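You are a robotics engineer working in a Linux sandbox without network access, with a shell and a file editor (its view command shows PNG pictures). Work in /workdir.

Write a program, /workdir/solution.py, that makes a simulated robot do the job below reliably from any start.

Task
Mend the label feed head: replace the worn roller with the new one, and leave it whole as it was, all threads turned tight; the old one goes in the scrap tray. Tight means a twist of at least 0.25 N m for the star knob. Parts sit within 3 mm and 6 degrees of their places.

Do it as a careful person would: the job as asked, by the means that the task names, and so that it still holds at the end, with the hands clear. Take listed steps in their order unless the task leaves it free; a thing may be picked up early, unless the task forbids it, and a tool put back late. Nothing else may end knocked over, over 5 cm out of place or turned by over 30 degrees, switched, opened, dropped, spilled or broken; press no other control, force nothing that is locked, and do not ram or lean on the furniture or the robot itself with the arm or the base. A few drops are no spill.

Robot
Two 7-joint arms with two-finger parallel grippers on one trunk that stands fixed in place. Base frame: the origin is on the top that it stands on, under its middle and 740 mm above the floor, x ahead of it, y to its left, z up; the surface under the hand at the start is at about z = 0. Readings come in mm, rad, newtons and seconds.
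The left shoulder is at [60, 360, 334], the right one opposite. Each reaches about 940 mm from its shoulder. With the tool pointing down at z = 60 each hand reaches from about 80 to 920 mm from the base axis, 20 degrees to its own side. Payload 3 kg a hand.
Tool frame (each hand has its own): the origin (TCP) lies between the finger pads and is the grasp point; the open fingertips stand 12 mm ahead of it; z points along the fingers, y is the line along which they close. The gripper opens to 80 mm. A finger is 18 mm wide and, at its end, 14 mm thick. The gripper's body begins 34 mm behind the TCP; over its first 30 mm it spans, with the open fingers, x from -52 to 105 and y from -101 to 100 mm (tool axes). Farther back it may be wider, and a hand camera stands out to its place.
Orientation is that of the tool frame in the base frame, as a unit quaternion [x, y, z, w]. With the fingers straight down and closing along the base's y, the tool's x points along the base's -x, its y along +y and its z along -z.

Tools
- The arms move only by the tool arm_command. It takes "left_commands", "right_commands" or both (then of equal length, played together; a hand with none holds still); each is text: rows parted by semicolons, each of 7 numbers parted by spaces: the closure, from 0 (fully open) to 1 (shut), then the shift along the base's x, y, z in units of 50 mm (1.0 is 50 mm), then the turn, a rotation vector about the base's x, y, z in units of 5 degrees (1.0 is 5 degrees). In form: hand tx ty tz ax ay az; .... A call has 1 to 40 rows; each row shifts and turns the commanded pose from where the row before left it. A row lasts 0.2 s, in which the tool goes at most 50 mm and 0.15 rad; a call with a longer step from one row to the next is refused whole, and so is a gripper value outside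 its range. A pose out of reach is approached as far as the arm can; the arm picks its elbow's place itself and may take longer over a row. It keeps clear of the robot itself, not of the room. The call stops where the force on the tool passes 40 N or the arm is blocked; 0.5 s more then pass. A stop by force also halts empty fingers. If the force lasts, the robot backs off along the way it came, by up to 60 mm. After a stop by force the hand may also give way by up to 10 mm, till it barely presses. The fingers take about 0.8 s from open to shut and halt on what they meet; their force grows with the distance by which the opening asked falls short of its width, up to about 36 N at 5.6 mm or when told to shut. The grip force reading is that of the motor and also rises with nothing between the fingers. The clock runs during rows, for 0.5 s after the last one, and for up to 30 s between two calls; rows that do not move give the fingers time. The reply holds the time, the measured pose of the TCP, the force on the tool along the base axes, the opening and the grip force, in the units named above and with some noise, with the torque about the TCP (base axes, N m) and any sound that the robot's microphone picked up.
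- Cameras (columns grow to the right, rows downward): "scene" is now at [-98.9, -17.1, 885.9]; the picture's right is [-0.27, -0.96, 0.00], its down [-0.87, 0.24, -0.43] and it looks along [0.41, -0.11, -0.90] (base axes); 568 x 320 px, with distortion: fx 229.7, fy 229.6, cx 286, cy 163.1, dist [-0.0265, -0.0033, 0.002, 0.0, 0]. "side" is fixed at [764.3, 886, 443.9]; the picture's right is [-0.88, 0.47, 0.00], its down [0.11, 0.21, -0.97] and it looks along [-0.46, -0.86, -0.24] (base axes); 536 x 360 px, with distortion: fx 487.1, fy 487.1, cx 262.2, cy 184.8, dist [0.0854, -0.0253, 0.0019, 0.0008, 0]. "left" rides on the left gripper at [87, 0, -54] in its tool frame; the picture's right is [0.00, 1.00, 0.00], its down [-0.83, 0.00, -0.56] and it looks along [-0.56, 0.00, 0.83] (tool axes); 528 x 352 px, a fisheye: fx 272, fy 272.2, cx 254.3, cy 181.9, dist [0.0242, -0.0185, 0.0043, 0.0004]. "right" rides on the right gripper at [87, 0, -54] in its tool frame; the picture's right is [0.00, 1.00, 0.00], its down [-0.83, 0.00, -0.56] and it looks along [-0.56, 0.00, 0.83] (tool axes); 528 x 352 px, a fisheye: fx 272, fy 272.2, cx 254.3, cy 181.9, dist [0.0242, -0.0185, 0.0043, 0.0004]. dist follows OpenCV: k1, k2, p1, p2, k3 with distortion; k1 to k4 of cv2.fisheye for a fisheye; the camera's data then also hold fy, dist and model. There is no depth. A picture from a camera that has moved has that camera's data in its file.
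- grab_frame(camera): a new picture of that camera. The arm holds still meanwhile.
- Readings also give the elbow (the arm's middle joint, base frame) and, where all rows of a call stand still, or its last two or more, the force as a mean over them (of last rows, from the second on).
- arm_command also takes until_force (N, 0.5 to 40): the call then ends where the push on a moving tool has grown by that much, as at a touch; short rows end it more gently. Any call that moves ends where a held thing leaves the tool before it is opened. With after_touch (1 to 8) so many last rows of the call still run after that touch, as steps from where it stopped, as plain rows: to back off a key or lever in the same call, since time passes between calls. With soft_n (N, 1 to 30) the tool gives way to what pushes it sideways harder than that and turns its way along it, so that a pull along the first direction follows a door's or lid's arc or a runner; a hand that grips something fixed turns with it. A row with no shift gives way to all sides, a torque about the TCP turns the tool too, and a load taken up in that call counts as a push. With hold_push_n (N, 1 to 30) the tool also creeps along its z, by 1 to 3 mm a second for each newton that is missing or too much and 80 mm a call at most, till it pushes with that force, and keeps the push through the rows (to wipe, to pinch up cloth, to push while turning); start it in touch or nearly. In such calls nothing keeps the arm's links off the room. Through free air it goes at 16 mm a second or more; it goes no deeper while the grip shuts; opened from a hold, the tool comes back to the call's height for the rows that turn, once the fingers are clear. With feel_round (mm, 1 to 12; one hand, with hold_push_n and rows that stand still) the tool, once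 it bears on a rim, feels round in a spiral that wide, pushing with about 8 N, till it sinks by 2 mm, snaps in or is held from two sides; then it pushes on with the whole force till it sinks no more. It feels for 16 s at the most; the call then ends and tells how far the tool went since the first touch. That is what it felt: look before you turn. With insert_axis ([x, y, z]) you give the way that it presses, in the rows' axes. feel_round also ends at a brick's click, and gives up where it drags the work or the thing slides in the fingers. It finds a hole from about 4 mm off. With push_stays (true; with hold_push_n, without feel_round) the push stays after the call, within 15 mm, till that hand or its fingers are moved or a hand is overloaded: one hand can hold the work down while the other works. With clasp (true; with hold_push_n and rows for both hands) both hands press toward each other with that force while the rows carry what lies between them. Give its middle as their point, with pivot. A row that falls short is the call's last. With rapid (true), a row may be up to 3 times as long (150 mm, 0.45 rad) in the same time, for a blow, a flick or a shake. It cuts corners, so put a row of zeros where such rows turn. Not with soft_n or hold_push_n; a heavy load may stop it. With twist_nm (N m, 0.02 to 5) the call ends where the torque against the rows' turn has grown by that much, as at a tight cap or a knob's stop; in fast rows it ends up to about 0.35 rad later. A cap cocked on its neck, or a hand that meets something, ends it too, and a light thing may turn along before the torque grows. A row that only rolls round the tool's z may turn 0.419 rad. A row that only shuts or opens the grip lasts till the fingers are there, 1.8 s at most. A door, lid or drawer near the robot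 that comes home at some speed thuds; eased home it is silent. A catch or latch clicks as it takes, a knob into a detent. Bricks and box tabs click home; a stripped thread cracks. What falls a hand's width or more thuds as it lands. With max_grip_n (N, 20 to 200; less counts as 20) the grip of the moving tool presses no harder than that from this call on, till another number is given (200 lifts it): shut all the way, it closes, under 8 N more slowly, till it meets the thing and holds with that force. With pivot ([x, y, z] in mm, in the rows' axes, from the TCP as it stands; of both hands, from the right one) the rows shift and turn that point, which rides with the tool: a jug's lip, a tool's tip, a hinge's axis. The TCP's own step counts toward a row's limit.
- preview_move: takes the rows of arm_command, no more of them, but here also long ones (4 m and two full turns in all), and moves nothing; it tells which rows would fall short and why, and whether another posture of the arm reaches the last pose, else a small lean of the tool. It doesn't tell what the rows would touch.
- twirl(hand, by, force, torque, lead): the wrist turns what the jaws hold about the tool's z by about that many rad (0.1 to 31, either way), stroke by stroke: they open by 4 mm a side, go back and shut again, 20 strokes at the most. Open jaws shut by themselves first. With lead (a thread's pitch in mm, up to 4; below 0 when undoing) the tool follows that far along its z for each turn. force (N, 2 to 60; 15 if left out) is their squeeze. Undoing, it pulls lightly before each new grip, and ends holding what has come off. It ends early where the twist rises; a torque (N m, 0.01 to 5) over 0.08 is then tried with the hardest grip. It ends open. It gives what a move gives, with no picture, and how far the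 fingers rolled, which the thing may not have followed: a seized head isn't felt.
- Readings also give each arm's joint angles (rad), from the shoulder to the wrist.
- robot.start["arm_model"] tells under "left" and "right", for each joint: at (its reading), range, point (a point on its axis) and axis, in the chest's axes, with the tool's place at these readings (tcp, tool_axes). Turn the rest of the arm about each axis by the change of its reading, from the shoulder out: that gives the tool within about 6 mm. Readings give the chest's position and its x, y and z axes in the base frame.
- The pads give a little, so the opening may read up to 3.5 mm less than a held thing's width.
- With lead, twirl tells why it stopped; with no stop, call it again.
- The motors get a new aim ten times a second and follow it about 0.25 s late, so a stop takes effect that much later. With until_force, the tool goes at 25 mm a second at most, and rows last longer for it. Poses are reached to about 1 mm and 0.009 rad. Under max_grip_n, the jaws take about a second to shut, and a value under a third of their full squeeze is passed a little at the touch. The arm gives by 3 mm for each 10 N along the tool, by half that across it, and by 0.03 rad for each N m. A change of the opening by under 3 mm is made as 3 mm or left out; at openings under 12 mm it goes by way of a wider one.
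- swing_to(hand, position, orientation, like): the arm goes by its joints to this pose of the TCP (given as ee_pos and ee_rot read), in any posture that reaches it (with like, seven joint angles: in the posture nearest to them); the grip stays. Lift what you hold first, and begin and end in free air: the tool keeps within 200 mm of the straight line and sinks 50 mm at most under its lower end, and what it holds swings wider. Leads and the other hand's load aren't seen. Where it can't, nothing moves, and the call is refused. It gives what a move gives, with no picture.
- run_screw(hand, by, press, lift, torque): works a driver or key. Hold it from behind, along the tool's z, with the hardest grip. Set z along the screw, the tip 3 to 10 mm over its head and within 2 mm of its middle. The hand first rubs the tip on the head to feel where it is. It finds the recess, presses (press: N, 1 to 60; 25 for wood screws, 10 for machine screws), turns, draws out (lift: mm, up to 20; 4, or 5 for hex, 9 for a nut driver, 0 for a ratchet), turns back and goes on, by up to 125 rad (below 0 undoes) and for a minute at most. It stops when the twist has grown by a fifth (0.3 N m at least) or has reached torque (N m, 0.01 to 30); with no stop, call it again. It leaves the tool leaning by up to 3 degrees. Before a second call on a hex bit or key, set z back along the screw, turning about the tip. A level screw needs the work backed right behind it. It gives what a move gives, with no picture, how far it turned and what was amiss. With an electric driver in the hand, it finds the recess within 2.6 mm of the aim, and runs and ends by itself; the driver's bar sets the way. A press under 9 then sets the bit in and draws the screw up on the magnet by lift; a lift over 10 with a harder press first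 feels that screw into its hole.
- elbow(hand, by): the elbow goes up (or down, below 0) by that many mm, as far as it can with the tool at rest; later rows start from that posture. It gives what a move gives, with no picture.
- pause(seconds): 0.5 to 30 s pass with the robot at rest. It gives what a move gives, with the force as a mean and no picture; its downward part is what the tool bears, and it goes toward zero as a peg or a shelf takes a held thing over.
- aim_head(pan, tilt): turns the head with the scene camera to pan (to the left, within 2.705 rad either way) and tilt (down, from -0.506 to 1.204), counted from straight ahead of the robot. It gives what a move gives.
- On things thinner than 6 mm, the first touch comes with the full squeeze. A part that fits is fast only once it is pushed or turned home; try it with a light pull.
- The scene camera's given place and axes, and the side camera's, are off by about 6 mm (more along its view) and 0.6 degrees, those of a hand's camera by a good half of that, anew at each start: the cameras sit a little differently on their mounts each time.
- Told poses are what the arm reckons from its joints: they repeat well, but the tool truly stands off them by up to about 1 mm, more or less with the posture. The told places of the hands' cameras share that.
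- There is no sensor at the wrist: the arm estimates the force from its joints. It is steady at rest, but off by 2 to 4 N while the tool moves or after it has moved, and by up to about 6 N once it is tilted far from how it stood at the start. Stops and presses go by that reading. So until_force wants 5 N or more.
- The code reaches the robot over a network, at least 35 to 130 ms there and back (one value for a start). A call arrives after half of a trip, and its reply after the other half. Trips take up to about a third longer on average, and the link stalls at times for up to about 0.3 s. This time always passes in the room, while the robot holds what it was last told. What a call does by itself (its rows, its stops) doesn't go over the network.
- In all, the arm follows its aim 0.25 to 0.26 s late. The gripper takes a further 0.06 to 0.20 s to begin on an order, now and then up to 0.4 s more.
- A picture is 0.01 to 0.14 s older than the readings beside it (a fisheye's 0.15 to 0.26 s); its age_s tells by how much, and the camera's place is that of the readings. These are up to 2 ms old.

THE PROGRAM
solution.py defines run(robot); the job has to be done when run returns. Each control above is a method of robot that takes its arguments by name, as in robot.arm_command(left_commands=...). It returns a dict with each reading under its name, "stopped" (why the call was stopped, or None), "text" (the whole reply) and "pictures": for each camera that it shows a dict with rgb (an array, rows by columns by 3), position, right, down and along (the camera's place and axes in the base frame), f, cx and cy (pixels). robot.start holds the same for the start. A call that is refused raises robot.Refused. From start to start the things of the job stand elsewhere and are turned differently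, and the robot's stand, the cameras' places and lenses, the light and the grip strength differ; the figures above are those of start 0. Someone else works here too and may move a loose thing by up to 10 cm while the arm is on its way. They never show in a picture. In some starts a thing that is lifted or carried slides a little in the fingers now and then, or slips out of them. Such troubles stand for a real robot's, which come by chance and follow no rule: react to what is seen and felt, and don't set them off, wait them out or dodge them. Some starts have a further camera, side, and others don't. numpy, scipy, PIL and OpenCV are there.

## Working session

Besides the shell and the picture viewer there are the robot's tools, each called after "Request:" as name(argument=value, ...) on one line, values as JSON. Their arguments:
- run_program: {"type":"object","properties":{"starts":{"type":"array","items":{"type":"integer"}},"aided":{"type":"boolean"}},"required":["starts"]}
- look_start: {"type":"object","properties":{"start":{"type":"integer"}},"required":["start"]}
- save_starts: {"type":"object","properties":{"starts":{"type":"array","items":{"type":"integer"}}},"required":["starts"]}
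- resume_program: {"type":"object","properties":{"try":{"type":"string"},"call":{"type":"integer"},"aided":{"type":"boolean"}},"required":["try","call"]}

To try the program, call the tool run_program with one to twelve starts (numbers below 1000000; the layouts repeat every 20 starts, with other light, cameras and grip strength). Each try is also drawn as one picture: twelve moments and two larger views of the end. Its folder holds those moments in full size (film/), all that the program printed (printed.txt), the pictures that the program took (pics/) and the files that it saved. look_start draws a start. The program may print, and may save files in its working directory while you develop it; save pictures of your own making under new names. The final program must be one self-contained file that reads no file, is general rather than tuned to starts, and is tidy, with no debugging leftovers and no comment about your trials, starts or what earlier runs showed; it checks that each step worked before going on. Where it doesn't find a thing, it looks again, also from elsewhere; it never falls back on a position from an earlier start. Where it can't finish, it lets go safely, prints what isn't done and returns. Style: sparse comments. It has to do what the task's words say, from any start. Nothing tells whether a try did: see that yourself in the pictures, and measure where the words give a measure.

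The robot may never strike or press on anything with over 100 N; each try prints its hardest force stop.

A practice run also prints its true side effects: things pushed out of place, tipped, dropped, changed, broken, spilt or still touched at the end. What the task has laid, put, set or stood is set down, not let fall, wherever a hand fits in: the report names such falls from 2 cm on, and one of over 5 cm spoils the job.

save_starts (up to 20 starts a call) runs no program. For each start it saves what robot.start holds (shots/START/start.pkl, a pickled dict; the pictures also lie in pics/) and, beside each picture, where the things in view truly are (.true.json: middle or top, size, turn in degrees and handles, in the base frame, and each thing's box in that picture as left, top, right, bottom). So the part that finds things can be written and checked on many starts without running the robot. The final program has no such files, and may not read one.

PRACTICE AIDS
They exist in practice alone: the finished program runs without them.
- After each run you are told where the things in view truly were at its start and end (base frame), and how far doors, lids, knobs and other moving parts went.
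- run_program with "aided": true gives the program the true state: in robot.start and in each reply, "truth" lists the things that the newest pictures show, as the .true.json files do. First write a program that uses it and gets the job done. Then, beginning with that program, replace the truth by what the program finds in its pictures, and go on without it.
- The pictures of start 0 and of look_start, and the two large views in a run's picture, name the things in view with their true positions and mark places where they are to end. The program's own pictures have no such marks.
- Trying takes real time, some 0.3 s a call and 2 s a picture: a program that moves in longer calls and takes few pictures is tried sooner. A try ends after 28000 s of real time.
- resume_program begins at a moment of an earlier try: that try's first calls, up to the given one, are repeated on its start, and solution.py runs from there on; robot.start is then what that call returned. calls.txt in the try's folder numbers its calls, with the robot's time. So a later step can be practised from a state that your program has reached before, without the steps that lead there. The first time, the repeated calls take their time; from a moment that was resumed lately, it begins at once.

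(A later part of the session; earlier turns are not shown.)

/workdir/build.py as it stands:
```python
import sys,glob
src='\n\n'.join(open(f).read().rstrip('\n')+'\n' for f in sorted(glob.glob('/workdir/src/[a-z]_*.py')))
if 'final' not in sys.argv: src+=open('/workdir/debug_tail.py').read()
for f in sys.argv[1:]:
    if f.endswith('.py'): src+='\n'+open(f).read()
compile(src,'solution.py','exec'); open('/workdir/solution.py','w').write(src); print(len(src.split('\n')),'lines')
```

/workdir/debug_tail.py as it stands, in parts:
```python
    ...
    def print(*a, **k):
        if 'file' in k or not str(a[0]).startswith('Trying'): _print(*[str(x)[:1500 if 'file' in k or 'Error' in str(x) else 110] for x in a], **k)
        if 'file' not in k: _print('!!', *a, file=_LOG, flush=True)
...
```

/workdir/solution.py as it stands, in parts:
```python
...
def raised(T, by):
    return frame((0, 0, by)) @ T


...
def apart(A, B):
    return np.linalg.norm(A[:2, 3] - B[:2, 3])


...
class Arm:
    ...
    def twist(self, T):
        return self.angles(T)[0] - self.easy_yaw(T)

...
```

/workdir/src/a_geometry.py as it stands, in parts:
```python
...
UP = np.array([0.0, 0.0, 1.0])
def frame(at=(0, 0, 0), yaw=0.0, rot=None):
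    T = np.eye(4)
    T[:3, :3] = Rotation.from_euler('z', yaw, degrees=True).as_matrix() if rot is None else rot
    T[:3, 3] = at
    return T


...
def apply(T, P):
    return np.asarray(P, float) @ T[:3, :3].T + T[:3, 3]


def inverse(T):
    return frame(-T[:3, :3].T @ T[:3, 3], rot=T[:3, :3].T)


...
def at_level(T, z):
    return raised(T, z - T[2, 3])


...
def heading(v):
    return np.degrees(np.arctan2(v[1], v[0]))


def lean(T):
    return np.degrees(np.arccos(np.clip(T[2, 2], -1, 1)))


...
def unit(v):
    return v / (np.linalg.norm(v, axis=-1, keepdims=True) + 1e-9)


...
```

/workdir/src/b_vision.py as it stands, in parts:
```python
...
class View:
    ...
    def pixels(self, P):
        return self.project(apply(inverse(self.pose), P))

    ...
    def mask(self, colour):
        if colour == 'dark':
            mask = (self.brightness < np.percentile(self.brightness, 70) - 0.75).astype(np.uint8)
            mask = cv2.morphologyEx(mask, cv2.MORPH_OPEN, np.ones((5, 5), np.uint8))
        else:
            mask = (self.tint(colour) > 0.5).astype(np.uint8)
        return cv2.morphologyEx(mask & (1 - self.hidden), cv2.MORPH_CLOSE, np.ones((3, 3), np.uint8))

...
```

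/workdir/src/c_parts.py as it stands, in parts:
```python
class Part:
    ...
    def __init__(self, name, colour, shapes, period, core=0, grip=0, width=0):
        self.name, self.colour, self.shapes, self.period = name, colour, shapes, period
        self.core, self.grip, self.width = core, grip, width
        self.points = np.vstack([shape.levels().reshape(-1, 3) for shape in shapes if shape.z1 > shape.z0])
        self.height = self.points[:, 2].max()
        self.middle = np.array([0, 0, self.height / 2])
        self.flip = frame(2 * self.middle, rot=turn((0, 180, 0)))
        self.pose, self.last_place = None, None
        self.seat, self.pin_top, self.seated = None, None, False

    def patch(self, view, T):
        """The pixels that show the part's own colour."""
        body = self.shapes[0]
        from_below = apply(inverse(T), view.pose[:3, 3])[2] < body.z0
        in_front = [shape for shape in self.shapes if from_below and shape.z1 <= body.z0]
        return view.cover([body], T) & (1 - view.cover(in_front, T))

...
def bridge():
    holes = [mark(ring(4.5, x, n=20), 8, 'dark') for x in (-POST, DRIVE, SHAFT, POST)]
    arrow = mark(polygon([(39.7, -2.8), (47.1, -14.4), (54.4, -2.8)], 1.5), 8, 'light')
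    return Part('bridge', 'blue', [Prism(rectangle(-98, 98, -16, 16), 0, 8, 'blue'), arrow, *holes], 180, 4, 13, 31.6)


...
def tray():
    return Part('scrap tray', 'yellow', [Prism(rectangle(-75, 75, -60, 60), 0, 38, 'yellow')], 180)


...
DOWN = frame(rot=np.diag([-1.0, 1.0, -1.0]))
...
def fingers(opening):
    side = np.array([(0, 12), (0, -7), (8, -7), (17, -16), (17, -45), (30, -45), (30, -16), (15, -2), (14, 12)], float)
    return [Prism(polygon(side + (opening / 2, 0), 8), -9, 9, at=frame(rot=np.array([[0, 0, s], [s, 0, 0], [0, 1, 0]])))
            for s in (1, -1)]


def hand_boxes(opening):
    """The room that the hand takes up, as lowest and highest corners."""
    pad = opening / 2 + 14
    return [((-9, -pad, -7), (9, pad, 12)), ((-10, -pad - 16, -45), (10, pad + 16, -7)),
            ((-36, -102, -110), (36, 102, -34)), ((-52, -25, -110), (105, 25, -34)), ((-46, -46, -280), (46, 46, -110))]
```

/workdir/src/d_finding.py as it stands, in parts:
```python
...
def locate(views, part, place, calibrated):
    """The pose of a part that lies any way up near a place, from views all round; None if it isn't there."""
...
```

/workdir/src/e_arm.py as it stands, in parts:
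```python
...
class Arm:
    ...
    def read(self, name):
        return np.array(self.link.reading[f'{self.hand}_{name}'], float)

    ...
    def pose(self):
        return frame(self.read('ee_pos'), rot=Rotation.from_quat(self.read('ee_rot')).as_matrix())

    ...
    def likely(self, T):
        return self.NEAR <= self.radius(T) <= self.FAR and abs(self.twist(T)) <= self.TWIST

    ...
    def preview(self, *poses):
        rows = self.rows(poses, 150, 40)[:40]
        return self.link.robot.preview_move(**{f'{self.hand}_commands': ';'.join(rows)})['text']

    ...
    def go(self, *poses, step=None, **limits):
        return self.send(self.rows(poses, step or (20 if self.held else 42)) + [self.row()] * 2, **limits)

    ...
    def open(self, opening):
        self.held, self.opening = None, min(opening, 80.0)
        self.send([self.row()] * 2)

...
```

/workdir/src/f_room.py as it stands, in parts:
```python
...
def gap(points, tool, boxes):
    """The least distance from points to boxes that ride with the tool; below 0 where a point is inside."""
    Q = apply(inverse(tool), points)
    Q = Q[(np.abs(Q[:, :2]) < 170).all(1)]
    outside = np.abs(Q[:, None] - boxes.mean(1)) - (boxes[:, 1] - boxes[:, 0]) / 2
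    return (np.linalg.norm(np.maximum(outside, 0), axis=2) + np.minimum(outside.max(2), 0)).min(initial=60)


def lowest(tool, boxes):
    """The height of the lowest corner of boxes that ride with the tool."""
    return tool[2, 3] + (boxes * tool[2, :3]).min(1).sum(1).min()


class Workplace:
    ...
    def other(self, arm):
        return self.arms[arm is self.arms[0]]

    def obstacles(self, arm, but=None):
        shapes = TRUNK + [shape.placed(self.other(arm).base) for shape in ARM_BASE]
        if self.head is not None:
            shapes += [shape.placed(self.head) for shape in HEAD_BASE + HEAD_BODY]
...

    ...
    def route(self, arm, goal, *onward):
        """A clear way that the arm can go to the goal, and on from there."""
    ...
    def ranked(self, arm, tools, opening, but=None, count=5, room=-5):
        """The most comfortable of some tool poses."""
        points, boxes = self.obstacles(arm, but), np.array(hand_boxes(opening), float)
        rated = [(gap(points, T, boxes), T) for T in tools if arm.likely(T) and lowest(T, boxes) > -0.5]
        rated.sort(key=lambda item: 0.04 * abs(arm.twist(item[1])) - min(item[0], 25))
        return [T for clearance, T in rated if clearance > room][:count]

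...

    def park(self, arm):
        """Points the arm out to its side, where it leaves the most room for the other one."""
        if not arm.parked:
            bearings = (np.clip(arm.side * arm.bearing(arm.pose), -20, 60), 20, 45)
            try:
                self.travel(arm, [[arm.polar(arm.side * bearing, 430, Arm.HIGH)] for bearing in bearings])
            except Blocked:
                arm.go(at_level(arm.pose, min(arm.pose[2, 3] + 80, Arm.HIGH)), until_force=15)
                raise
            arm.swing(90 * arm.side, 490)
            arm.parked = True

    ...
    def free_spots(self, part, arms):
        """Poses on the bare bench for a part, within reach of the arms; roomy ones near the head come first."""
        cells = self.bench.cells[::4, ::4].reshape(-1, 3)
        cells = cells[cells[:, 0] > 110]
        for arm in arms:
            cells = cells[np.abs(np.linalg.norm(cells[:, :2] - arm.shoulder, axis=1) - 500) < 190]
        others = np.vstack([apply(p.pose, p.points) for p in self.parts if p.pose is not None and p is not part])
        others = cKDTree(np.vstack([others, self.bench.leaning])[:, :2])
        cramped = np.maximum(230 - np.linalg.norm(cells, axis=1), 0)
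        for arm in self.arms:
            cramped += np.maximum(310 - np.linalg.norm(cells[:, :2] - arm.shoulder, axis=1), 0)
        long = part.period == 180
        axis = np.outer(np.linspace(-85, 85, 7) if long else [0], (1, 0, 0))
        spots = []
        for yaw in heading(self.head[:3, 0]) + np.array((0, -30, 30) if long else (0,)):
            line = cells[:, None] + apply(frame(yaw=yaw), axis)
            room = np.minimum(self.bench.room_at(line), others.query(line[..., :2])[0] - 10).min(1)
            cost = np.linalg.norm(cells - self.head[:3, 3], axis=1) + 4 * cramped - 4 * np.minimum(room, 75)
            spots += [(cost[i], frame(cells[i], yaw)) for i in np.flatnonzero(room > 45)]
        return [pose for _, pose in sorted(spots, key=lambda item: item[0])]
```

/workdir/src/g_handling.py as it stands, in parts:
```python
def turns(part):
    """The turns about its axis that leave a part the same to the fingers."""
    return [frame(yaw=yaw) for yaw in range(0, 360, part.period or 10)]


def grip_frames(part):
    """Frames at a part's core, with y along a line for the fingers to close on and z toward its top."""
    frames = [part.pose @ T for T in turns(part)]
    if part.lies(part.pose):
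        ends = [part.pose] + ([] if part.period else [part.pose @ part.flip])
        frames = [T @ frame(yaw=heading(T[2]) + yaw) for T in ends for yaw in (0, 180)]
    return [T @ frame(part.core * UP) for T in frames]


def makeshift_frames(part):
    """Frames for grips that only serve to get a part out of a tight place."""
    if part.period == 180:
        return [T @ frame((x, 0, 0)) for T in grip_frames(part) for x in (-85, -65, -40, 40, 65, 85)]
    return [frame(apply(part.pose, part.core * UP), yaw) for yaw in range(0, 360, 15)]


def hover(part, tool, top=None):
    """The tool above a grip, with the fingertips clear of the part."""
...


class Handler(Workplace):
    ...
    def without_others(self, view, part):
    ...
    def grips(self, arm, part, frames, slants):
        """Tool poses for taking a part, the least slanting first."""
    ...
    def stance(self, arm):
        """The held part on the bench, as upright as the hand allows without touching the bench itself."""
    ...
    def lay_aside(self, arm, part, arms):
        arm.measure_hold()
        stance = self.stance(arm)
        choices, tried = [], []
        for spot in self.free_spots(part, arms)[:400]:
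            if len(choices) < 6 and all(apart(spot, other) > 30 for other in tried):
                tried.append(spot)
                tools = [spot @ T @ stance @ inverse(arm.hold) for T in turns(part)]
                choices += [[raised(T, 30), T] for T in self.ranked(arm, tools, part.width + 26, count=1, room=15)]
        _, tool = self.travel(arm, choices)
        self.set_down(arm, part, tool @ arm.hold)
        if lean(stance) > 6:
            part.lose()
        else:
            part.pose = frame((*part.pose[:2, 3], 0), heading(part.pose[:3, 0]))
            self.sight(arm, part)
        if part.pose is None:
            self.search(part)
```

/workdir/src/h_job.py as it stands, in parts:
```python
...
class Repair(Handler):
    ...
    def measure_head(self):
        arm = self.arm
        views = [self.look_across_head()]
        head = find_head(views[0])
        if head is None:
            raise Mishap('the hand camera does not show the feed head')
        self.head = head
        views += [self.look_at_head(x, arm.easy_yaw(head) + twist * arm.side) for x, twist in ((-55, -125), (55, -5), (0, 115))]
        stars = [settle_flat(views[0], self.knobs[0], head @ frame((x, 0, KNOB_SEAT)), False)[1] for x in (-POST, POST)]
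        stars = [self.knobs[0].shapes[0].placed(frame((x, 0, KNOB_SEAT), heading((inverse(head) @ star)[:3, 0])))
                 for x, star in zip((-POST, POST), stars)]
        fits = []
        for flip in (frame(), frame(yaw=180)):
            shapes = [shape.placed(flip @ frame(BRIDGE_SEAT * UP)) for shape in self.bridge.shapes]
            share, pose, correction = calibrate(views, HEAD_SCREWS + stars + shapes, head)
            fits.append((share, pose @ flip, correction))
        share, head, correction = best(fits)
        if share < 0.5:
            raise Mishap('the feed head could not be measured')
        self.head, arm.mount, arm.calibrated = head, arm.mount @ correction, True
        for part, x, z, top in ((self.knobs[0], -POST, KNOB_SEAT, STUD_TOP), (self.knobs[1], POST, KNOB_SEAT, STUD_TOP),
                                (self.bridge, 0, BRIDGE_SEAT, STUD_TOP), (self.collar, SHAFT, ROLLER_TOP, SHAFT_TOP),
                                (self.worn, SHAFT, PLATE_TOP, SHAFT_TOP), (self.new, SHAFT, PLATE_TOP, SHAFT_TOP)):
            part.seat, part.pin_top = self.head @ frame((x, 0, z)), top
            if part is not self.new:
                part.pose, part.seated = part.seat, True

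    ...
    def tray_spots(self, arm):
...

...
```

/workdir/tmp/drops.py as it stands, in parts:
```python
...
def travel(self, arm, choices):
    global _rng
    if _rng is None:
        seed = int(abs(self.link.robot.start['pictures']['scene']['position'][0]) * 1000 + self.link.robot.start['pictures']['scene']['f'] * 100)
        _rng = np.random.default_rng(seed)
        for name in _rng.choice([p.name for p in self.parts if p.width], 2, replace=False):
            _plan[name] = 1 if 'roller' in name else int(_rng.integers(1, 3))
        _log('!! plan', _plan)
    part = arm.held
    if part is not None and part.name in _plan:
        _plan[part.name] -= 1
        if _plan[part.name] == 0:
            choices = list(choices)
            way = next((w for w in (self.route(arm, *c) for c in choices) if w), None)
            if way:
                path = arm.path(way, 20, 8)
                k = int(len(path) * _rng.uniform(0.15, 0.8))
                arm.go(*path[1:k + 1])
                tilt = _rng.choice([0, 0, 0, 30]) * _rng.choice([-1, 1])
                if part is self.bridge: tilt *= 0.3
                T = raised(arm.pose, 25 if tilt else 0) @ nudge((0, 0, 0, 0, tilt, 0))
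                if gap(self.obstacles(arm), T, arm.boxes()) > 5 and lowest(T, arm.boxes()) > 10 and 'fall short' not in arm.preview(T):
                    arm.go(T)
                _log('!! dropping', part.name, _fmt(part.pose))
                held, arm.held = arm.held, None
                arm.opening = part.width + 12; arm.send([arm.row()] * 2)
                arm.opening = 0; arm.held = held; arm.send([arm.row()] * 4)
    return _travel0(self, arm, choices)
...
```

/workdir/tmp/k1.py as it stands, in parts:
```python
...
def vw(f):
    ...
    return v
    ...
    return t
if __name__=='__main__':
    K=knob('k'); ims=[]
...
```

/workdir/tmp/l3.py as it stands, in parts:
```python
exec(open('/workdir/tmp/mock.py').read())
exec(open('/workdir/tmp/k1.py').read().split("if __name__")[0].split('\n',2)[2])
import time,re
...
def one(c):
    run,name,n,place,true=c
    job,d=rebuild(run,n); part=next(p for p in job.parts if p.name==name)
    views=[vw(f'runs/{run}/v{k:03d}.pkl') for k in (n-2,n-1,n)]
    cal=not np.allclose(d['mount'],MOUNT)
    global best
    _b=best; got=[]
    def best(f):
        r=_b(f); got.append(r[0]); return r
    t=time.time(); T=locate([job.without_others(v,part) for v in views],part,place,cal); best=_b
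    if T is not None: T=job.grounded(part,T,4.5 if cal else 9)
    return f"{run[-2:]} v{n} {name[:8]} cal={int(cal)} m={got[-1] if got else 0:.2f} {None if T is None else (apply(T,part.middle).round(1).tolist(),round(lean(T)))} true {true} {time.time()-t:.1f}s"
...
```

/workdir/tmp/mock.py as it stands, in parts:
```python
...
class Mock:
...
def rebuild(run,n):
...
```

View /workdir/tmp/a.png

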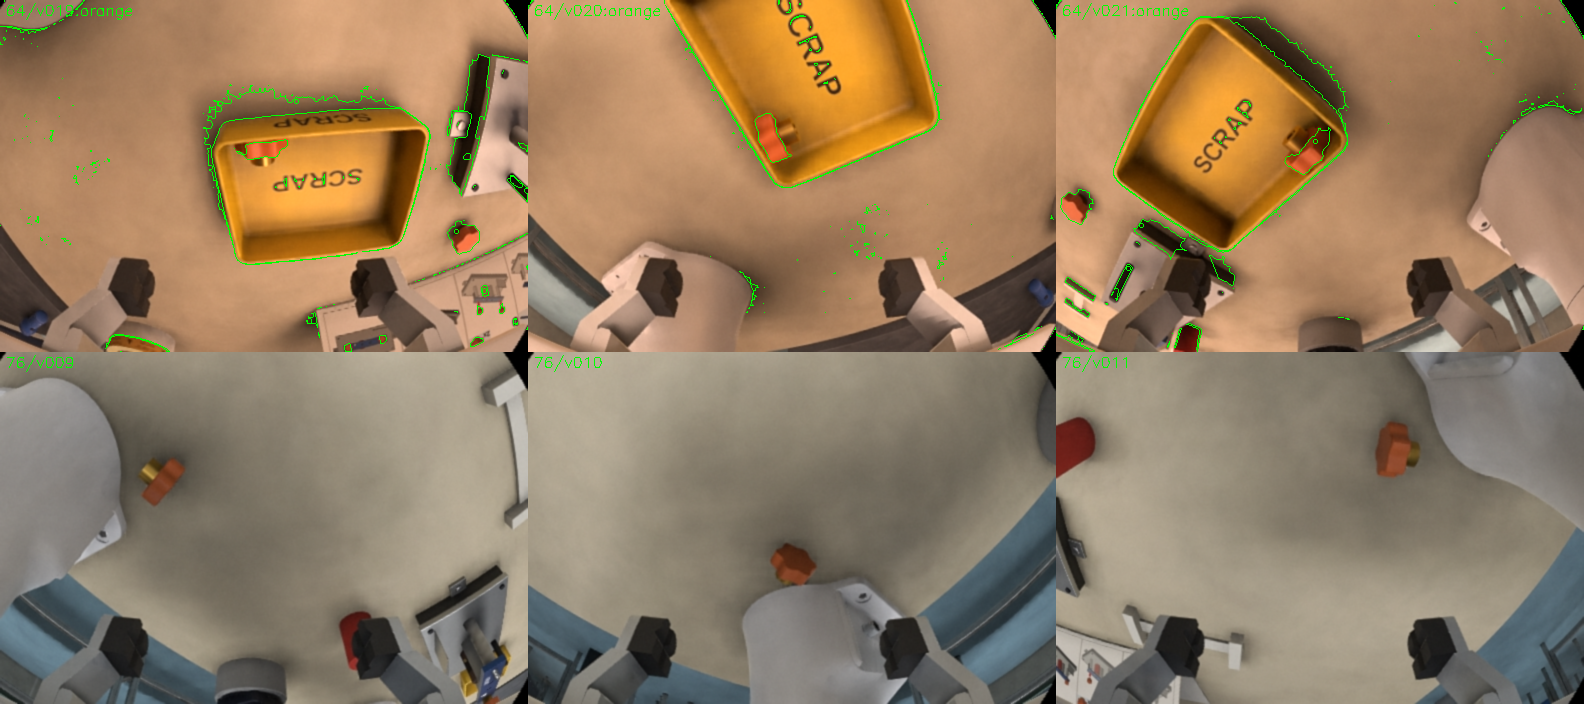

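```bash
cd /workdir && python - <<'E'
p='src/f_room.py'; s=open(p).read()
s=s.replace('''        """The most comfortable of some tool poses."""
        points, boxes = self.obstacles(arm, but), np.array(hand_boxes(opening), float)
        rated = [(gap(points, T, boxes), T) for T in tools if arm.likely(T) and lowest(T, boxes) > -0.5]
''','''        """The most comfortable of some tool poses; a pin right between the fingers is not in their way."""
        points, boxes = self.obstacles(arm, but), np.array(hand_boxes(opening), float)
        rated = [(gap(points[np.hypot(*(points[:, :2] - T[:2, 3]).T) > 8], T, boxes), T)
                 for T in tools if arm.likely(T) and lowest(T, boxes) > -0.5]
''')
s=s.replace('''            except Blocked:
                arm.go(at_level(arm.pose, min(arm.pose[2, 3] + 80, Arm.HIGH)), until_force=15)
                raise
''','''            except Blocked:
                self.back_off(arm)
                raise
''')
s=s.replace('''    def park(self, arm):''','''    def back_off(self, arm):
        """A short move out of a tight place: up, or else toward the middle of the bench."""
        x, y, z = arm.pose[:3, 3]
        for shift in (min(80, Arm.HIGH - z) * UP, 50 * unit(np.array([400 - x, -y, 0]))):
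            if 'fall short' not in arm.preview(frame(shift) @ arm.pose):
                arm.go(frame(shift) @ arm.pose, until_force=10)
                return

    def park(self, arm):''')
open(p,'w').write(s)
E
python build.py
cat > tmp/l4.py <<'E'
exec(open('/workdir/tmp/mock.py').read())
exec(open('/workdir/tmp/k1.py').read().split("if __name__")[0].split('\n',2)[2])
run,n,name=sys.argv[1],int(sys.argv[2]),sys.argv[3]; place=np.array(sys.argv[4].split(','),float)
job,d=rebuild(run,n); part=next(p for p in job.parts if p.name.startswith(name))
print('tray',job.tray.pose[:3,3],heading(job.tray.pose[:3,0]))
views=[job.without_others(vw(f'runs/{run}/v{k:03d}.pkl'),part) for k in (n-2,n-1,n)]
_s=settle; fits=[]
def settle(*a):
    r=_s(*a); fits.append(r); return r
_b=best; got=[]
def best(f):
    f=list(f); got.append(f); return _b(f)
T=locate(views,part,place,True)
print('tri',_b(got[0])[1],len(_b(got[0])[2]))
for (m,T),f in zip(got[-1],fits): print(round(m,2),round(f[0],2),apply(T,part.middle),round(lean(T)),round(heading(T[:3,2])))
T=_b(got[-1])[1]; ims=[]
for v in views:
    im=np.clip(v.rgb[...,::-1]*1.1,0,255).astype(np.uint8); im[v.hidden>0]//=2
    for m,c in ((v.mask(part.colour),(0,255,0)),(part.patch(v,T),(255,0,0))):
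        for k in cv2.findContours(m,cv2.RETR_LIST,cv2.CHAIN_APPROX_NONE)[0]: cv2.polylines(im,[k],True,c,1)
    x,y=v.pixels(apply(T,part.middle)).astype(int); im=cv2.copyMakeBorder(im,60,60,60,60,0)
    ims.append(cv2.resize(im[y:y+120,x:x+120],None,fx=3,fy=3,interpolation=0))
cv2.imwrite('tmp/a.png',np.hstack(ims))
E
python tmp/l4.py 017_start64 21 second 251,-219,11
```

```text
1494 lines
tray [ 294.7 -170.5    0. ] 83.13660862625306
tri [ 242.5 -204.5   17.8] 2
1.09 0.48 [ 251.6 -214.9   20.2] 67 162
1.1 0.41 [ 250.1 -214.4   14.2] 62 162
1.07 0.46 [ 251.6 -214.9   20.2] 67 161
1.08 0.39 [ 250.1 -214.5   14.2] 62 162
1.04 0.34 [ 249.6 -214.1   14.8] 66 164
0.86 0.3 [ 243.2 -212.9   18.2] 136 9
0.79 0.28 [ 244.4 -213.8   18.8] 132 -7
0.82 0.33 [ 244.3 -212.8   22.4] 134 -10
0.82 0.32 [ 245.2 -212.5   17.9] 130 -23
0.82 0.32 [ 245.2 -212.5   17.9] 131 -23
```

View /workdir/tmp/a.png

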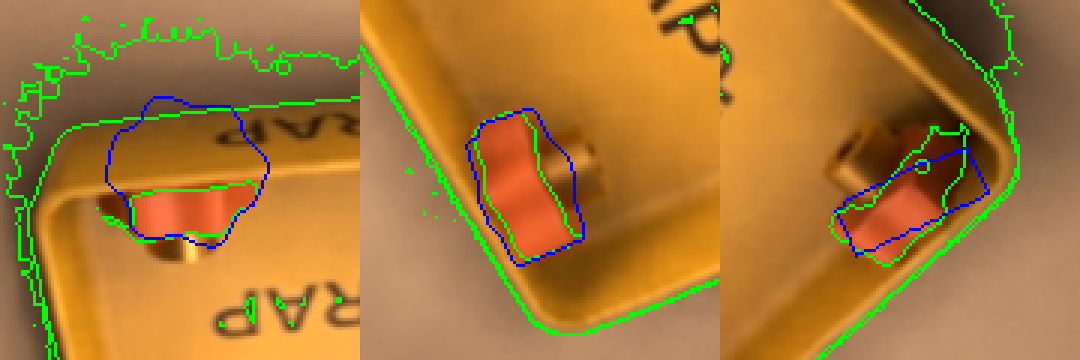

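```bash
cd /workdir && cat > tmp/m1.py <<'E'
exec(open('/workdir/tmp/mock.py').read())
for run in sorted(glob.glob('runs/017_start*')):
    run=run[5:]
    if run[-2:] in ('64','76'): continue
    n=int(sorted(glob.glob(f'runs/{run}/v*.pkl'))[-1][-7:-4])
    job,d=rebuild(run,n); arm=job.arm; out=[]
    for part in (job.collar,job.worn):
        part.seated=True; part.pose=part.seat; arm.opening=part.width+14
        tools=list(job.grips(arm,part,grip_frames(part),[0]))
        out.append((len(tools), tools and job.route(arm,hover(part,tools[0],part.pin_top),tools[0]) is not None)); part.pose=None
    for part in (job.new,job.collar,job.bridge,*job.knobs):
        arm.held=part; arm.hold=inverse(frame(part.grip*UP)@DOWN); arm.opening=0
        tools=[part.seat@T@inverse(arm.hold) for T in (turns(part) if part is not job.bridge else [frame()])]
        if part is job.bridge: tools+= [part.seat@frame(yaw=180)@inverse(arm.hold)]
        r=job.ranked(arm,tools,part.width+14); out.append(len(r)); part.pose=part.seat
    a=arm if job.tray_spots(arm) else job.other(arm); a.held=job.worn; a.hold=inverse(frame(50*UP)@DOWN)
    tools=[s@T@inverse(a.hold) for s in job.tray_spots(a)[:3] for T in turns(job.worn)]
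    print(run,out,a is arm,len(job.ranked(a,tools,60,job.tray)))
E
python tmp/m1.py
```

```text
017_start60 [(3, True), (3, True), 5, 5, 1, 5, 5] True 5
017_start61 [(3, True), (3, True), 5, 5, 1, 5, 5] False 5
017_start62 [(3, True), (3, True), 5, 5, 1, 5, 5] False 5
017_start66 [(3, True), (3, True), 5, 5, 1, 5, 5] False 5
017_start68 [(3, True), (3, True), 5, 5, 1, 5, 5] True 5
017_start69 [(3, True), (3, True), 5, 5, 1, 5, 5] True 5
017_start71 [(3, True), (3, True), 5, 5, 1, 5, 5] False 5
017_start75 [(3, True), (3, True), 5, 5, 1, 5, 5] False 5
017_start77 [(3, True), (3, True), 5, 5, 1, 5, 5] True 5
017_start78 [(3, True), (3, True), 5, 5, 1, 5, 5] True 5
```

```bash
cd /workdir && grep -n "bridge" tmp/src_013/g_handling.py tmp/src_013/h_job.py tmp/src_013/f_room.py tmp/src_013/e_arm.py | cut -c1-190; grep -h -A12 '> put_back bridge' runs/013_start*/log.txt | grep -v '^      t=' | grep 'travel' | head -0; for r in runs/013_start*; do awk '/> put_back bridge/{f=1} /> screw_on/{f=0} f&&/travel/{printf "%s ", $NF}' $r/log.txt; echo $r; done
```

```text
tmp/src_013/g_handling.py:47:            flips = (0, 180) if part is self.bridge else (0,)
tmp/src_013/h_job.py:51:            shapes = [shape.placed(flip @ frame(BRIDGE_SEAT * UP)) for shape in self.bridge.shapes]
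tmp/src_013/h_job.py:59:                                (self.bridge, 0, BRIDGE_SEAT, STUD_TOP), (self.collar, SHAFT, ROLLER_TOP, SHAFT_TOP),
tmp/src_013/h_job.py:175:        tools = [part.seat @ T @ inverse(arm.hold) for T in (turns(part) if part is not self.bridge else [frame()])]
tmp/src_013/h_job.py:229:        for part in (self.bridge, *self.knobs):
tmp/src_013/h_job.py:236:                *((f'take off the {p.name}', lambda p=p: self.take_off(p)) for p in (*self.knobs, self.bridge, self.collar)),
tmp/src_013/h_job.py:238:                *((f'put on the {p.name}', lambda p=p: self.put_back(p)) for p in (self.new, self.collar, self.bridge)),
tmp/src_013/f_room.py:26:        self.bridge, self.collar, self.tray = bridge(), collar(), tray()
tmp/src_013/f_room.py:28:        self.parts = [*self.knobs, self.bridge, self.collar, self.tray, self.worn, self.new]
runs/013_start22
-55 24 runs/013_start23
0 22 runs/013_start25
32 -80 39 -14 runs/013_start27
8 -22 runs/013_start29
35 -22 runs/013_start30
runs/013_start31
20 -14 runs/013_start32
24 -22 runs/013_start33
5 -22 runs/013_start34
runs/013_start38
86 -22 runs/013_start39
```

```bash
cd /workdir && python - <<'E'
def sub(p,*pairs):
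    s=open(p).read()
    for a,b in pairs:
        assert s.count(a)==1,(p,a,s.count(a)); s=s.replace(a,b)
    open(p,'w').write(s)
sub('src/c_parts.py',("        self.pose, self.last_place = None, None\n","        self.pose, self.last_place, self.facing = None, None, frame()\n"))
sub('src/g_handling.py',
('''    """The turns about its axis that leave a part the same to the fingers."""
    return [frame(yaw=yaw) for yaw in range(0, 360, part.period or 10)]
''','''    """The turns about its axis that leave a part the same; the bridge goes on one way round only."""
    return [frame(yaw=yaw) for yaw in range(0, 360, {0: 10, 60: 60, 180: 360}[part.period])]
'''),
("frames = [part.pose @ T for T in turns(part)]","frames = [part.pose @ part.facing @ T for T in turns(part)]"),
("[T @ frame((x, 0, 0)) for T in grip_frames(part) for x in (-85, -65, -40, 40, 65, 85)]",
 "[part.pose @ frame((x, 0, part.core), yaw) for x in (-85, -65, -40, 40, 65, 85) for yaw in (0, 180)]"),
('''        choices, tried = [], []
        for spot in self.free_spots(part, arms)[:400]:
            if len(choices) < 6 and all(apart(spot, other) > 30 for other in tried):
                tried.append(spot)
''','''        choices = []
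        for spot in self.free_spots(part, arms)[:400]:
            if len(choices) < 6 and all(apart(spot, tool @ arm.hold) > 30 for _, tool in choices):
'''))
sub('src/f_room.py',("(0, -30, 30) if long","(0, -30, 30, -60, 60) if long"))
sub('src/h_job.py',
("for T in (turns(part) if part is not self.bridge else [frame()])]","for T in turns(part)]"),
("        self.head, arm.mount, arm.calibrated = head, arm.mount @ correction, True\n",
 "        self.head, arm.mount, arm.calibrated = head, arm.mount @ correction, True\n        self.bridge.facing = frame(yaw=0 if abs(arm.twist(head @ DOWN)) < 90 else 180)\n"))
sub('tmp/drops.py',("[0, 0, 0, 30]","[0]"))
E
python build.py tmp/drops.py && python -c "import ast;ast.parse(open('solution.py').read())" && cat > tmp/m2.py <<'E'
exec(open('/workdir/tmp/mock.py').read())
import time
for run in ('017_start60','017_start68','017_start75','017_start77'):
    job,d=rebuild(run,12); arm=job.arm; b=job.bridge
    b.facing=frame(yaw=0 if abs(arm.twist(job.head@DOWN))<90 else 180)
    b.pose=b.seat; b.seated=True; arm.opening=45
    t=list(job.grips(arm,b,grip_frames(b),[0])); out=[round(arm.twist(x)) for x in t]
    for flip in (0,180):
        arm.held=b; arm.hold=inverse(b.facing@frame((40*(flip>0),0,13),flip)@DOWN); st=job.stance(arm); t0=time.time(); choices=[]
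        for spot in job.free_spots(b,[arm])[:400]:
            if len(choices)<6 and all(apart(spot,tool@arm.hold)>30 for _,tool in choices):
                tools=[spot@T@st@inverse(arm.hold) for T in turns(b)]
                choices+=[[raised(T,30),T] for T in job.ranked(arm,tools,b.width+26,count=1,room=15)]
        out.append([(T[:2,3].round().tolist(),round(arm.twist(T))) for _,T in choices[:3]]+[len(choices),round(time.time()-t0,1)])
    print(run,out)
E
python tmp/m2.py
```

```text
1529 lines
017_start60 [22, [([540.0, 360.0], 15), ([580.0, 340.0], 17), ([500.0, 400.0], 10), 6, 0.2], [([600.0, 320.0], 139), ([525.0, 400.0], 70), ([600.0, 360.0], 135), 6, 0.9]]
017_start68 [-22, [([480.0, -300.0], -23), ([520.0, -280.0], -25), ([420.0, -340.0], -18), 6, 0.3], [([345.0, -380.0], -71), ([385.0, -380.0], -71), ([480.0, -340.0], -138), 6, 1.0]]
017_start75 [23, [([520.0, 160.0], 38), ([400.0, 200.0], -80), ([480.0, 180.0], 38), 6, 0.3], [([555.0, 140.0], -141), ([365.0, 180.0], 105), ([515.0, 160.0], -141), 6, 0.3]]
017_start77 [-22, [([480.0, -280.0], 34), ([540.0, -240.0], 91), ([500.0, -240.0], 60), 6, 0.7], [([480.0, -260.0], -148), ([505.0, -240.0], -90), ([480.0, -225.0], -123), 6, 0.9]]
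```

Request:
run_program(starts=[80,81,82,84,86,88,89,91,95,96,97,98], aided=true)

```text
start 80: the program ran to its end; ended at 691 s after 370 calls; force stops 0; side effects: none; picture: runs/018_start80/film.png
truly, at the start (base frame, mm): drive roller middle [255.0, -80.0, 63.0], turned -90.0 degrees; new roller middle [256.0, 91.0, 28.0], turned 152.0 degrees; brass collar middle [255.0, -117.0, 91.0], turned -90.0 degrees; blue bridge middle [255.0, -100.0, 102.0], turned -90.0 degrees; star knob middle [255.0, -22.0, 117.0], turned -90.0 degrees; star knob middle [255.0, -178.0, 117.0], turned -90.0 degrees; worn roller middle [255.0, -117.0, 57.0], turned -90.0 degrees; scrap tray top [300.0, -370.0, 4.0], turned -90.0 degrees; leaflet middle [558.0, -56.0, 133.0], turned -99.0 degrees; scrap tray middle [300.0, -370.0, 19.0], turned -90.0 degrees; narrow label roll middle [620.0, -670.0, 25.0], turned -90.0 degrees
truly, at the end (base frame, mm): drive roller middle [255.0, -80.0, 63.0], turned -89.0 degrees; new roller middle [295.0, -37.0, 46.0], turned 139.0 degrees; brass collar middle [400.0, 0.0, 6.0], turned 22.0 degrees; blue bridge middle [559.0, 320.0, 4.0], turned -30.0 degrees; star knob middle [479.0, 241.0, 12.0], turned 149.0 degrees; star knob middle [379.0, 340.0, 12.0], turned -150.0 degrees; worn roller middle [295.0, -331.0, 32.0], turned -94.0 degrees; scrap tray top [300.0, -370.0, 4.0], turned -90.0 degrees
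Stopped, as it went wrong too often. Not done: put on the new roller; put on the collar; put on the bridge; ti
robot time 691.4 real 877 pictures 66

start 81: the program ran to its end; ended at 1005 s after 532 calls; force stops 0; side effects: worn roller was dropped, not set down; picture: runs/018_start81/film.png
truly, at the start (base frame, mm): drive roller middle [255.0, -180.0, 63.0], turned -90.0 degrees; new roller middle [218.0, -14.0, 28.0], turned 167.0 degrees; brass collar middle [255.0, -217.0, 91.0], turned -90.0 degrees; blue bridge middle [255.0, -200.0, 102.0], turned -90.0 degrees; star knob middle [255.0, -122.0, 117.0], turned -90.0 degrees; star knob middle [255.0, -278.0, 117.0], turned -90.0 degrees; worn roller middle [255.0, -217.0, 57.0], turned -90.0 degrees; scrap tray top [300.0, -470.0, 4.0], turned -90.0 degrees; leaflet middle [568.0, -270.0, 133.0], turned -101.0 degrees; scrap tray middle [300.0, -470.0, 19.0], turned -90.0 degrees; parts rest middle [370.0, 70.0, 8.0], turned -90.0 degrees
truly, at the end (base frame, mm): drive roller middle [255.0, -180.0, 63.0], turned -90.0 degrees; new roller middle [218.0, -14.0, 28.0], turned 167.0 degrees; brass collar middle [400.0, -80.0, 6.0], turned -11.0 degrees; blue bridge middle [521.0, 120.0, 4.0], turned -120.0 degrees; star knob middle [399.0, -159.0, 12.0], turned -150.0 degrees; star knob middle [261.0, 80.0, 12.0], turned 150.0 degrees; worn roller middle [304.0, -224.0, 54.0], turned -60.0 degrees; scrap tray top [300.0, -470.0, 4.0], turned -90.0 degrees
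Stopped, as it went wrong too often. Not done: put the worn roller in the scrap tray; put on the new roller; p
robot time 1005.3 real 1204 pictures 92

start 82: the program ran to its end; ended at 1001 s after 586 calls; force stops 0; side effects: none; picture: runs/018_start82/film.png
truly, at the start (base frame, mm): drive roller middle [255.0, -180.0, 63.0], turned -90.0 degrees; new roller middle [83.0, -100.0, 28.0], turned 92.0 degrees; brass collar middle [255.0, -217.0, 91.0], turned -90.0 degrees; blue bridge middle [255.0, -200.0, 102.0], turned -90.0 degrees; star knob middle [255.0, -122.0, 117.0], turned -90.0 degrees; star knob middle [255.0, -278.0, 117.0], turned -90.0 degrees; worn roller middle [255.0, -217.0, 57.0], turned -90.0 degrees; scrap tray top [300.0, -470.0, 4.0], turned -90.0 degrees; leaflet middle [554.0, -216.0, 133.0], turned -82.0 degrees; scrap tray middle [300.0, -470.0, 19.0], turned -90.0 degrees; parts rest middle [370.0, 70.0, 8.0], turned -90.0 degrees
truly, at the end (base frame, mm): drive roller middle [255.0, -180.0, 63.0], turned -90.0 degrees; new roller middle [255.0, -216.0, 57.0], turned -148.0 degrees; brass collar middle [255.0, -217.0, 91.0], turned -86.0 degrees; blue bridge middle [255.0, -200.0, 102.0], turned -90.0 degrees; star knob middle [255.0, -122.0, 117.0], turned 116.0 degrees; star knob middle [255.0, -278.0, 117.0], turned -125.0 degrees; worn roller middle [324.0, -490.0, 32.0], turned 39.0 degrees; scrap tray top [300.0, -470.0, 4.0], turned -90.0 degrees
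The feed head is mended.
robot time 1001.1 real 1395 pictures 71

start 84: the program ran to its end; ended at 350 s after 190 calls; force stops 0; side effects: none; picture: runs/018_start84/film.png
truly, at the start (base frame, mm): drive roller middle [255.0, 120.0, 63.0], turned -90.0 degrees; new roller middle [156.0, 190.0, 28.0], turned 155.0 degrees; blue bridge middle [255.0, 100.0, 102.0], turned -90.0 degrees; star knob middle [255.0, 178.0, 117.0], turned -90.0 degrees; star knob middle [255.0, 22.0, 117.0], turned -90.0 degrees; worn roller middle [255.0, 83.0, 57.0], turned -90.0 degrees; scrap tray top [300.0, -170.0, 4.0], turned -90.0 degrees; leaflet middle [574.0, 61.0, 133.0], turned -79.0 degrees; parts rest middle [370.0, 370.0, 8.0], turned -90.0 degrees; scrap tray middle [300.0, -170.0, 19.0], turned -90.0 degrees
truly, at the end (base frame, mm): drive roller middle [255.0, 121.0, 63.0], turned -90.0 degrees; new roller middle [156.0, 190.0, 28.0], turned 155.0 degrees; brass collar middle [255.0, 83.0, 91.0], turned -90.0 degrees; blue bridge middle [298.0, 96.0, 42.0], turned -108.0 degrees; star knob middle [400.0, 0.0, 12.0], turned 90.0 degrees; star knob middle [440.0, -120.0, 12.0], turned 91.0 degrees; worn roller middle [255.0, 83.0, 57.0], turned -90.0 degrees; scrap tray top [300.0, -170.0, 4.0], turned -90.0 degrees
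Stopped, as it went wrong too often. Not done: take off the bridge; take off the collar; put the worn roller i
robot time 349.6 real 445 pictures 18

start 86: the program ran to its end; ended at 1039 s after 545 calls; force stops 0; side effects: none; picture: runs/018_start86/film.png
truly, at the start (base frame, mm): drive roller middle [305.0, -180.0, 63.0], turned -90.0 degrees; new roller middle [315.0, 17.0, 28.0], turned -69.0 degrees; blue bridge middle [305.0, -200.0, 102.0], turned -90.0 degrees; star knob middle [305.0, -122.0, 117.0], turned -90.0 degrees; star knob middle [305.0, -278.0, 117.0], turned -90.0 degrees; worn roller middle [305.0, -217.0, 57.0], turned -90.0 degrees; scrap tray top [350.0, -470.0, 4.0], turned -90.0 degrees; scrap tray middle [350.0, -470.0, 19.0], turned -90.0 degrees; leaflet middle [597.0, -274.0, 133.0], turned -76.0 degrees; parts rest middle [420.0, 70.0, 8.0], turned -90.0 degrees
truly, at the end (base frame, mm): drive roller middle [305.0, -180.0, 63.0], turned -90.0 degrees; new roller middle [305.0, -217.0, 57.0], turned -79.0 degrees; blue bridge middle [305.0, -200.0, 102.0], turned -90.0 degrees; star knob middle [305.0, -122.0, 117.0], turned 177.0 degrees; star knob middle [305.0, -278.0, 117.0], turned -130.0 degrees; worn roller middle [370.0, -475.0, 32.0], turned 155.0 degrees; scrap tray top [350.0, -470.0, 4.0], turned -90.0 degrees
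The feed head is mended.
robot time 1038.5 real 1369 pictures 70

start 88: the program ran to its end; ended at 903 s after 491 calls; force stops 0; side effects: none; picture: runs/018_start88/film.png
truly, at the start (base frame, mm): drive roller middle [255.0, 120.0, 63.0], turned -90.0 degrees; new roller middle [112.0, 153.0, 28.0], turned 16.0 degrees; brass collar middle [255.0, 83.0, 91.0], turned -90.0 degrees; blue bridge middle [255.0, 100.0, 102.0], turned -90.0 degrees; star knob middle [255.0, 178.0, 117.0], turned -90.0 degrees; star knob middle [255.0, 22.0, 117.0], turned -90.0 degrees; worn roller middle [255.0, 83.0, 57.0], turned -90.0 degrees; scrap tray top [300.0, -170.0, 4.0], turned -90.0 degrees; parts rest middle [370.0, 370.0, 8.0], turned -90.0 degrees; leaflet middle [551.0, 101.0, 133.0], turned -97.0 degrees
truly, at the end (base frame, mm): drive roller middle [255.0, 120.0, 63.0], turned -90.0 degrees; new roller middle [255.0, 83.0, 57.0], turned 104.0 degrees; brass collar middle [255.0, 83.0, 91.0], turned -92.0 degrees; blue bridge middle [255.0, 100.0, 102.0], turned -90.0 degrees; star knob middle [255.0, 178.0, 117.0], turned 112.0 degrees; star knob middle [255.0, 22.0, 117.0], turned -7.0 degrees; worn roller middle [323.0, -171.0, 32.0], turned -142.0 degrees; scrap tray top [300.0, -170.0, 4.0], turned -90.0 degrees
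The feed head is mended.
robot time 902.7 real 1250 pictures 62

start 89: the program ran to its end; ended at 884 s after 477 calls; force stops 0; side effects: none; picture: runs/018_start89/film.png
truly, at the start (base frame, mm): drive roller middle [255.0, 120.0, 63.0], turned -90.0 degrees; new roller middle [405.0, 200.0, 28.0], turned 91.0 degrees; blue bridge middle [255.0, 100.0, 102.0], turned -90.0 degrees; star knob middle [255.0, 178.0, 117.0], turned -90.0 degrees; star knob middle [255.0, 22.0, 117.0], turned -90.0 degrees; worn roller middle [255.0, 83.0, 57.0], turned -90.0 degrees; scrap tray top [300.0, -170.0, 4.0], turned -90.0 degrees; leaflet middle [561.0, 98.0, 133.0], turned -93.0 degrees; parts rest middle [370.0, 370.0, 8.0], turned -90.0 degrees
truly, at the end (base frame, mm): drive roller middle [255.0, 120.0, 63.0], turned -90.0 degrees; new roller middle [255.0, 84.0, 57.0], turned -151.0 degrees; blue bridge middle [255.0, 100.0, 102.0], turned -90.0 degrees; star knob middle [255.0, 178.0, 117.0], turned 56.0 degrees; star knob middle [255.0, 22.0, 117.0], turned 117.0 degrees; worn roller middle [294.0, -157.0, 32.0], turned -134.0 degrees; scrap tray top [300.0, -170.0, 4.0], turned -90.0 degrees
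The feed head is mended.
robot time 884.3 real 1218 pictures 58

start 91: the program ran to its end; ended at 1046 s after 576 calls; force stops 1, the hardest at 40 N; side effects: none; picture: runs/018_start91/film.png
truly, at the start (base frame, mm): drive roller middle [255.0, -180.0, 63.0], turned -90.0 degrees; new roller middle [104.0, -73.0, 28.0], turned 104.0 degrees; blue bridge middle [255.0, -200.0, 102.0], turned -90.0 degrees; star knob middle [255.0, -122.0, 117.0], turned -90.0 degrees; star knob middle [255.0, -278.0, 117.0], turned -90.0 degrees; worn roller middle [255.0, -217.0, 57.0], turned -90.0 degrees; scrap tray top [300.0, -470.0, 4.0], turned -90.0 degrees; leaflet middle [565.0, -212.0, 133.0], turned -97.0 degrees; scrap tray middle [300.0, -470.0, 19.0], turned -90.0 degrees
truly, at the end (base frame, mm): drive roller middle [255.0, -180.0, 63.0], turned -90.0 degrees; new roller middle [255.0, -217.0, 57.0], turned -175.0 degrees; brass collar middle [255.0, -217.0, 91.0], turned 95.0 degrees; blue bridge middle [255.0, -201.0, 102.0], turned -90.0 degrees; star knob middle [255.0, -122.0, 117.0], turned 58.0 degrees; star knob middle [255.0, -278.0, 117.0], turned 113.0 degrees; worn roller middle [323.0, -480.0, 32.0], turned 132.0 degrees; scrap tray top [300.0, -470.0, 4.0], turned -90.0 degrees
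The feed head is mended.
robot time 1046.3 real 1392 pictures 77

start 95: the program ran to its end; ended at 1114 s after 625 calls; force stops 1, the hardest at 40 N; side effects: none; picture: runs/018_start95/film.png
truly, at the start (base frame, mm): drive roller middle [305.0, -230.0, 63.0], turned -90.0 degrees; new roller middle [238.0, 76.0, 28.0], turned 16.0 degrees; blue bridge middle [305.0, -250.0, 102.0], turned -90.0 degrees; star knob middle [305.0, -172.0, 117.0], turned -90.0 degrees; star knob middle [305.0, -328.0, 117.0], turned -90.0 degrees; worn roller middle [305.0, -267.0, 57.0], turned -90.0 degrees; scrap tray top [350.0, -520.0, 4.0], turned -90.0 degrees; parts rest middle [420.0, 20.0, 8.0], turned -90.0 degrees; scrap tray middle [350.0, -520.0, 19.0], turned -90.0 degrees; leaflet middle [670.0, -201.0, 133.0], turned -91.0 degrees
truly, at the end (base frame, mm): drive roller middle [305.0, -230.0, 63.0], turned -90.0 degrees; new roller middle [305.0, -267.0, 57.0], turned 6.0 degrees; brass collar middle [305.0, -267.0, 91.0], turned -28.0 degrees; blue bridge middle [305.0, -250.0, 102.0], turned -90.0 degrees; star knob middle [305.0, -172.0, 117.0], turned -133.0 degrees; star knob middle [304.0, -270.0, 117.0], turned 150.0 degrees; worn roller middle [375.0, -518.0, 32.0], turned 37.0 degrees; scrap tray top [350.0, -520.0, 4.0], turned -90.0 degrees
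Stopped, as it went wrong too often. Not done: tighten the second star knob; check the head.
robot time 1114.0 real 1445 pictures 98

start 96: the program ran to its end; ended at 622 s after 336 calls; force stops 0; side effects: none; picture: runs/018_start96/film.png
truly, at the start (base frame, mm): drive roller middle [305.0, -130.0, 63.0], turned -90.0 degrees; new roller middle [173.0, 24.0, 28.0], turned -84.0 degrees; brass collar middle [305.0, -167.0, 91.0], turned -90.0 degrees; blue bridge middle [305.0, -150.0, 102.0], turned -90.0 degrees; star knob middle [305.0, -72.0, 117.0], turned -90.0 degrees; star knob middle [305.0, -228.0, 117.0], turned -90.0 degrees; worn roller middle [305.0, -167.0, 57.0], turned -90.0 degrees; scrap tray top [350.0, -420.0, 4.0], turned -90.0 degrees; leaflet middle [620.0, -81.0, 133.0], turned -80.0 degrees; scrap tray middle [350.0, -420.0, 19.0], turned -90.0 degrees; parts rest middle [420.0, 120.0, 8.0], turned -90.0 degrees
truly, at the end (base frame, mm): drive roller middle [305.0, -130.0, 63.0], turned -90.0 degrees; new roller middle [305.0, -167.0, 57.0], turned -24.0 degrees; brass collar middle [504.0, -32.0, 11.0], turned 96.0 degrees; blue bridge middle [360.0, 280.0, 4.0], turned -150.0 degrees; star knob middle [299.0, 77.0, 12.0], turned -150.0 degrees; star knob middle [459.0, -201.0, 12.0], turned -90.0 degrees; worn roller middle [359.0, -436.0, 32.0], turned 53.0 degrees; scrap tray top [350.0, -420.0, 4.0], turned -90.0 degrees
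Stopped, as it went wrong too often. Not done: put on the collar; put on the bridge; tighten the first star kn
robot time 621.7 real 778 pictures 44

start 97: the program ran to its end; ended at 567 s after 295 calls; force stops 0; side effects: none; picture: runs/018_start97/film.png
truly, at the start (base frame, mm): drive roller middle [255.0, 120.0, 63.0], turned -90.0 degrees; new roller middle [164.0, 186.0, 28.0], turned -100.0 degrees; brass collar middle [255.0, 83.0, 91.0], turned -90.0 degrees; blue bridge middle [255.0, 100.0, 102.0], turned -90.0 degrees; star knob middle [255.0, 178.0, 117.0], turned -90.0 degrees; star knob middle [255.0, 22.0, 117.0], turned -90.0 degrees; worn roller middle [255.0, 83.0, 57.0], turned -90.0 degrees; scrap tray top [300.0, -170.0, 4.0], turned -90.0 degrees; leaflet middle [606.0, 112.0, 133.0], turned -90.0 degrees; parts rest middle [370.0, 370.0, 8.0], turned -90.0 degrees; scrap tray middle [300.0, -170.0, 19.0], turned -90.0 degrees
truly, at the end (base frame, mm): drive roller middle [255.0, 120.0, 63.0], turned -90.0 degrees; new roller middle [164.0, 186.0, 28.0], turned -100.0 degrees; brass collar middle [255.0, 83.0, 91.0], turned -90.0 degrees; blue bridge middle [255.0, 100.0, 102.0], turned -90.0 degrees; star knob middle [421.0, 101.0, 12.0], turned -30.0 degrees; star knob middle [317.0, 14.0, 38.0], turned -157.0 degrees; worn roller middle [255.0, 83.0, 57.0], turned -90.0 degrees; scrap tray top [300.0, -170.0, 4.0], turned -90.0 degrees
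Stopped, as it went wrong too often. Not done: take off the second star knob; take off the bridge; take off th
robot time 567.3 real 745 pictures 51

start 98: the program ran to its end; ended at 1158 s after 623 calls; force stops 0; side effects: none; picture: runs/018_start98/film.png
truly, at the start (base frame, mm): drive roller middle [255.0, 120.0, 63.0], turned -90.0 degrees; new roller middle [56.0, 233.0, 28.0], turned -44.0 degrees; blue bridge middle [255.0, 100.0, 102.0], turned -90.0 degrees; star knob middle [255.0, 178.0, 117.0], turned -90.0 degrees; star knob middle [255.0, 22.0, 117.0], turned -90.0 degrees; worn roller middle [255.0, 83.0, 57.0], turned -90.0 degrees; scrap tray top [300.0, -170.0, 4.0], turned -90.0 degrees; leaflet middle [593.0, 89.0, 133.0], turned -89.0 degrees; parts rest middle [370.0, 370.0, 8.0], turned -90.0 degrees; scrap tray middle [300.0, -170.0, 19.0], turned -90.0 degrees
truly, at the end (base frame, mm): drive roller middle [255.0, 120.0, 63.0], turned -90.0 degrees; new roller middle [255.0, 83.0, 57.0], turned -156.0 degrees; blue bridge middle [255.0, 100.0, 102.0], turned -90.0 degrees; star knob middle [255.0, 178.0, 117.0], turned 114.0 degrees; star knob middle [255.0, 22.0, 117.0], turned 116.0 degrees; worn roller middle [289.0, -148.0, 32.0], turned -133.0 degrees; scrap tray top [300.0, -170.0, 4.0], turned -90.0 degrees
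The feed head is mended.
robot time 1158.4 real 1559 pictures 92
```

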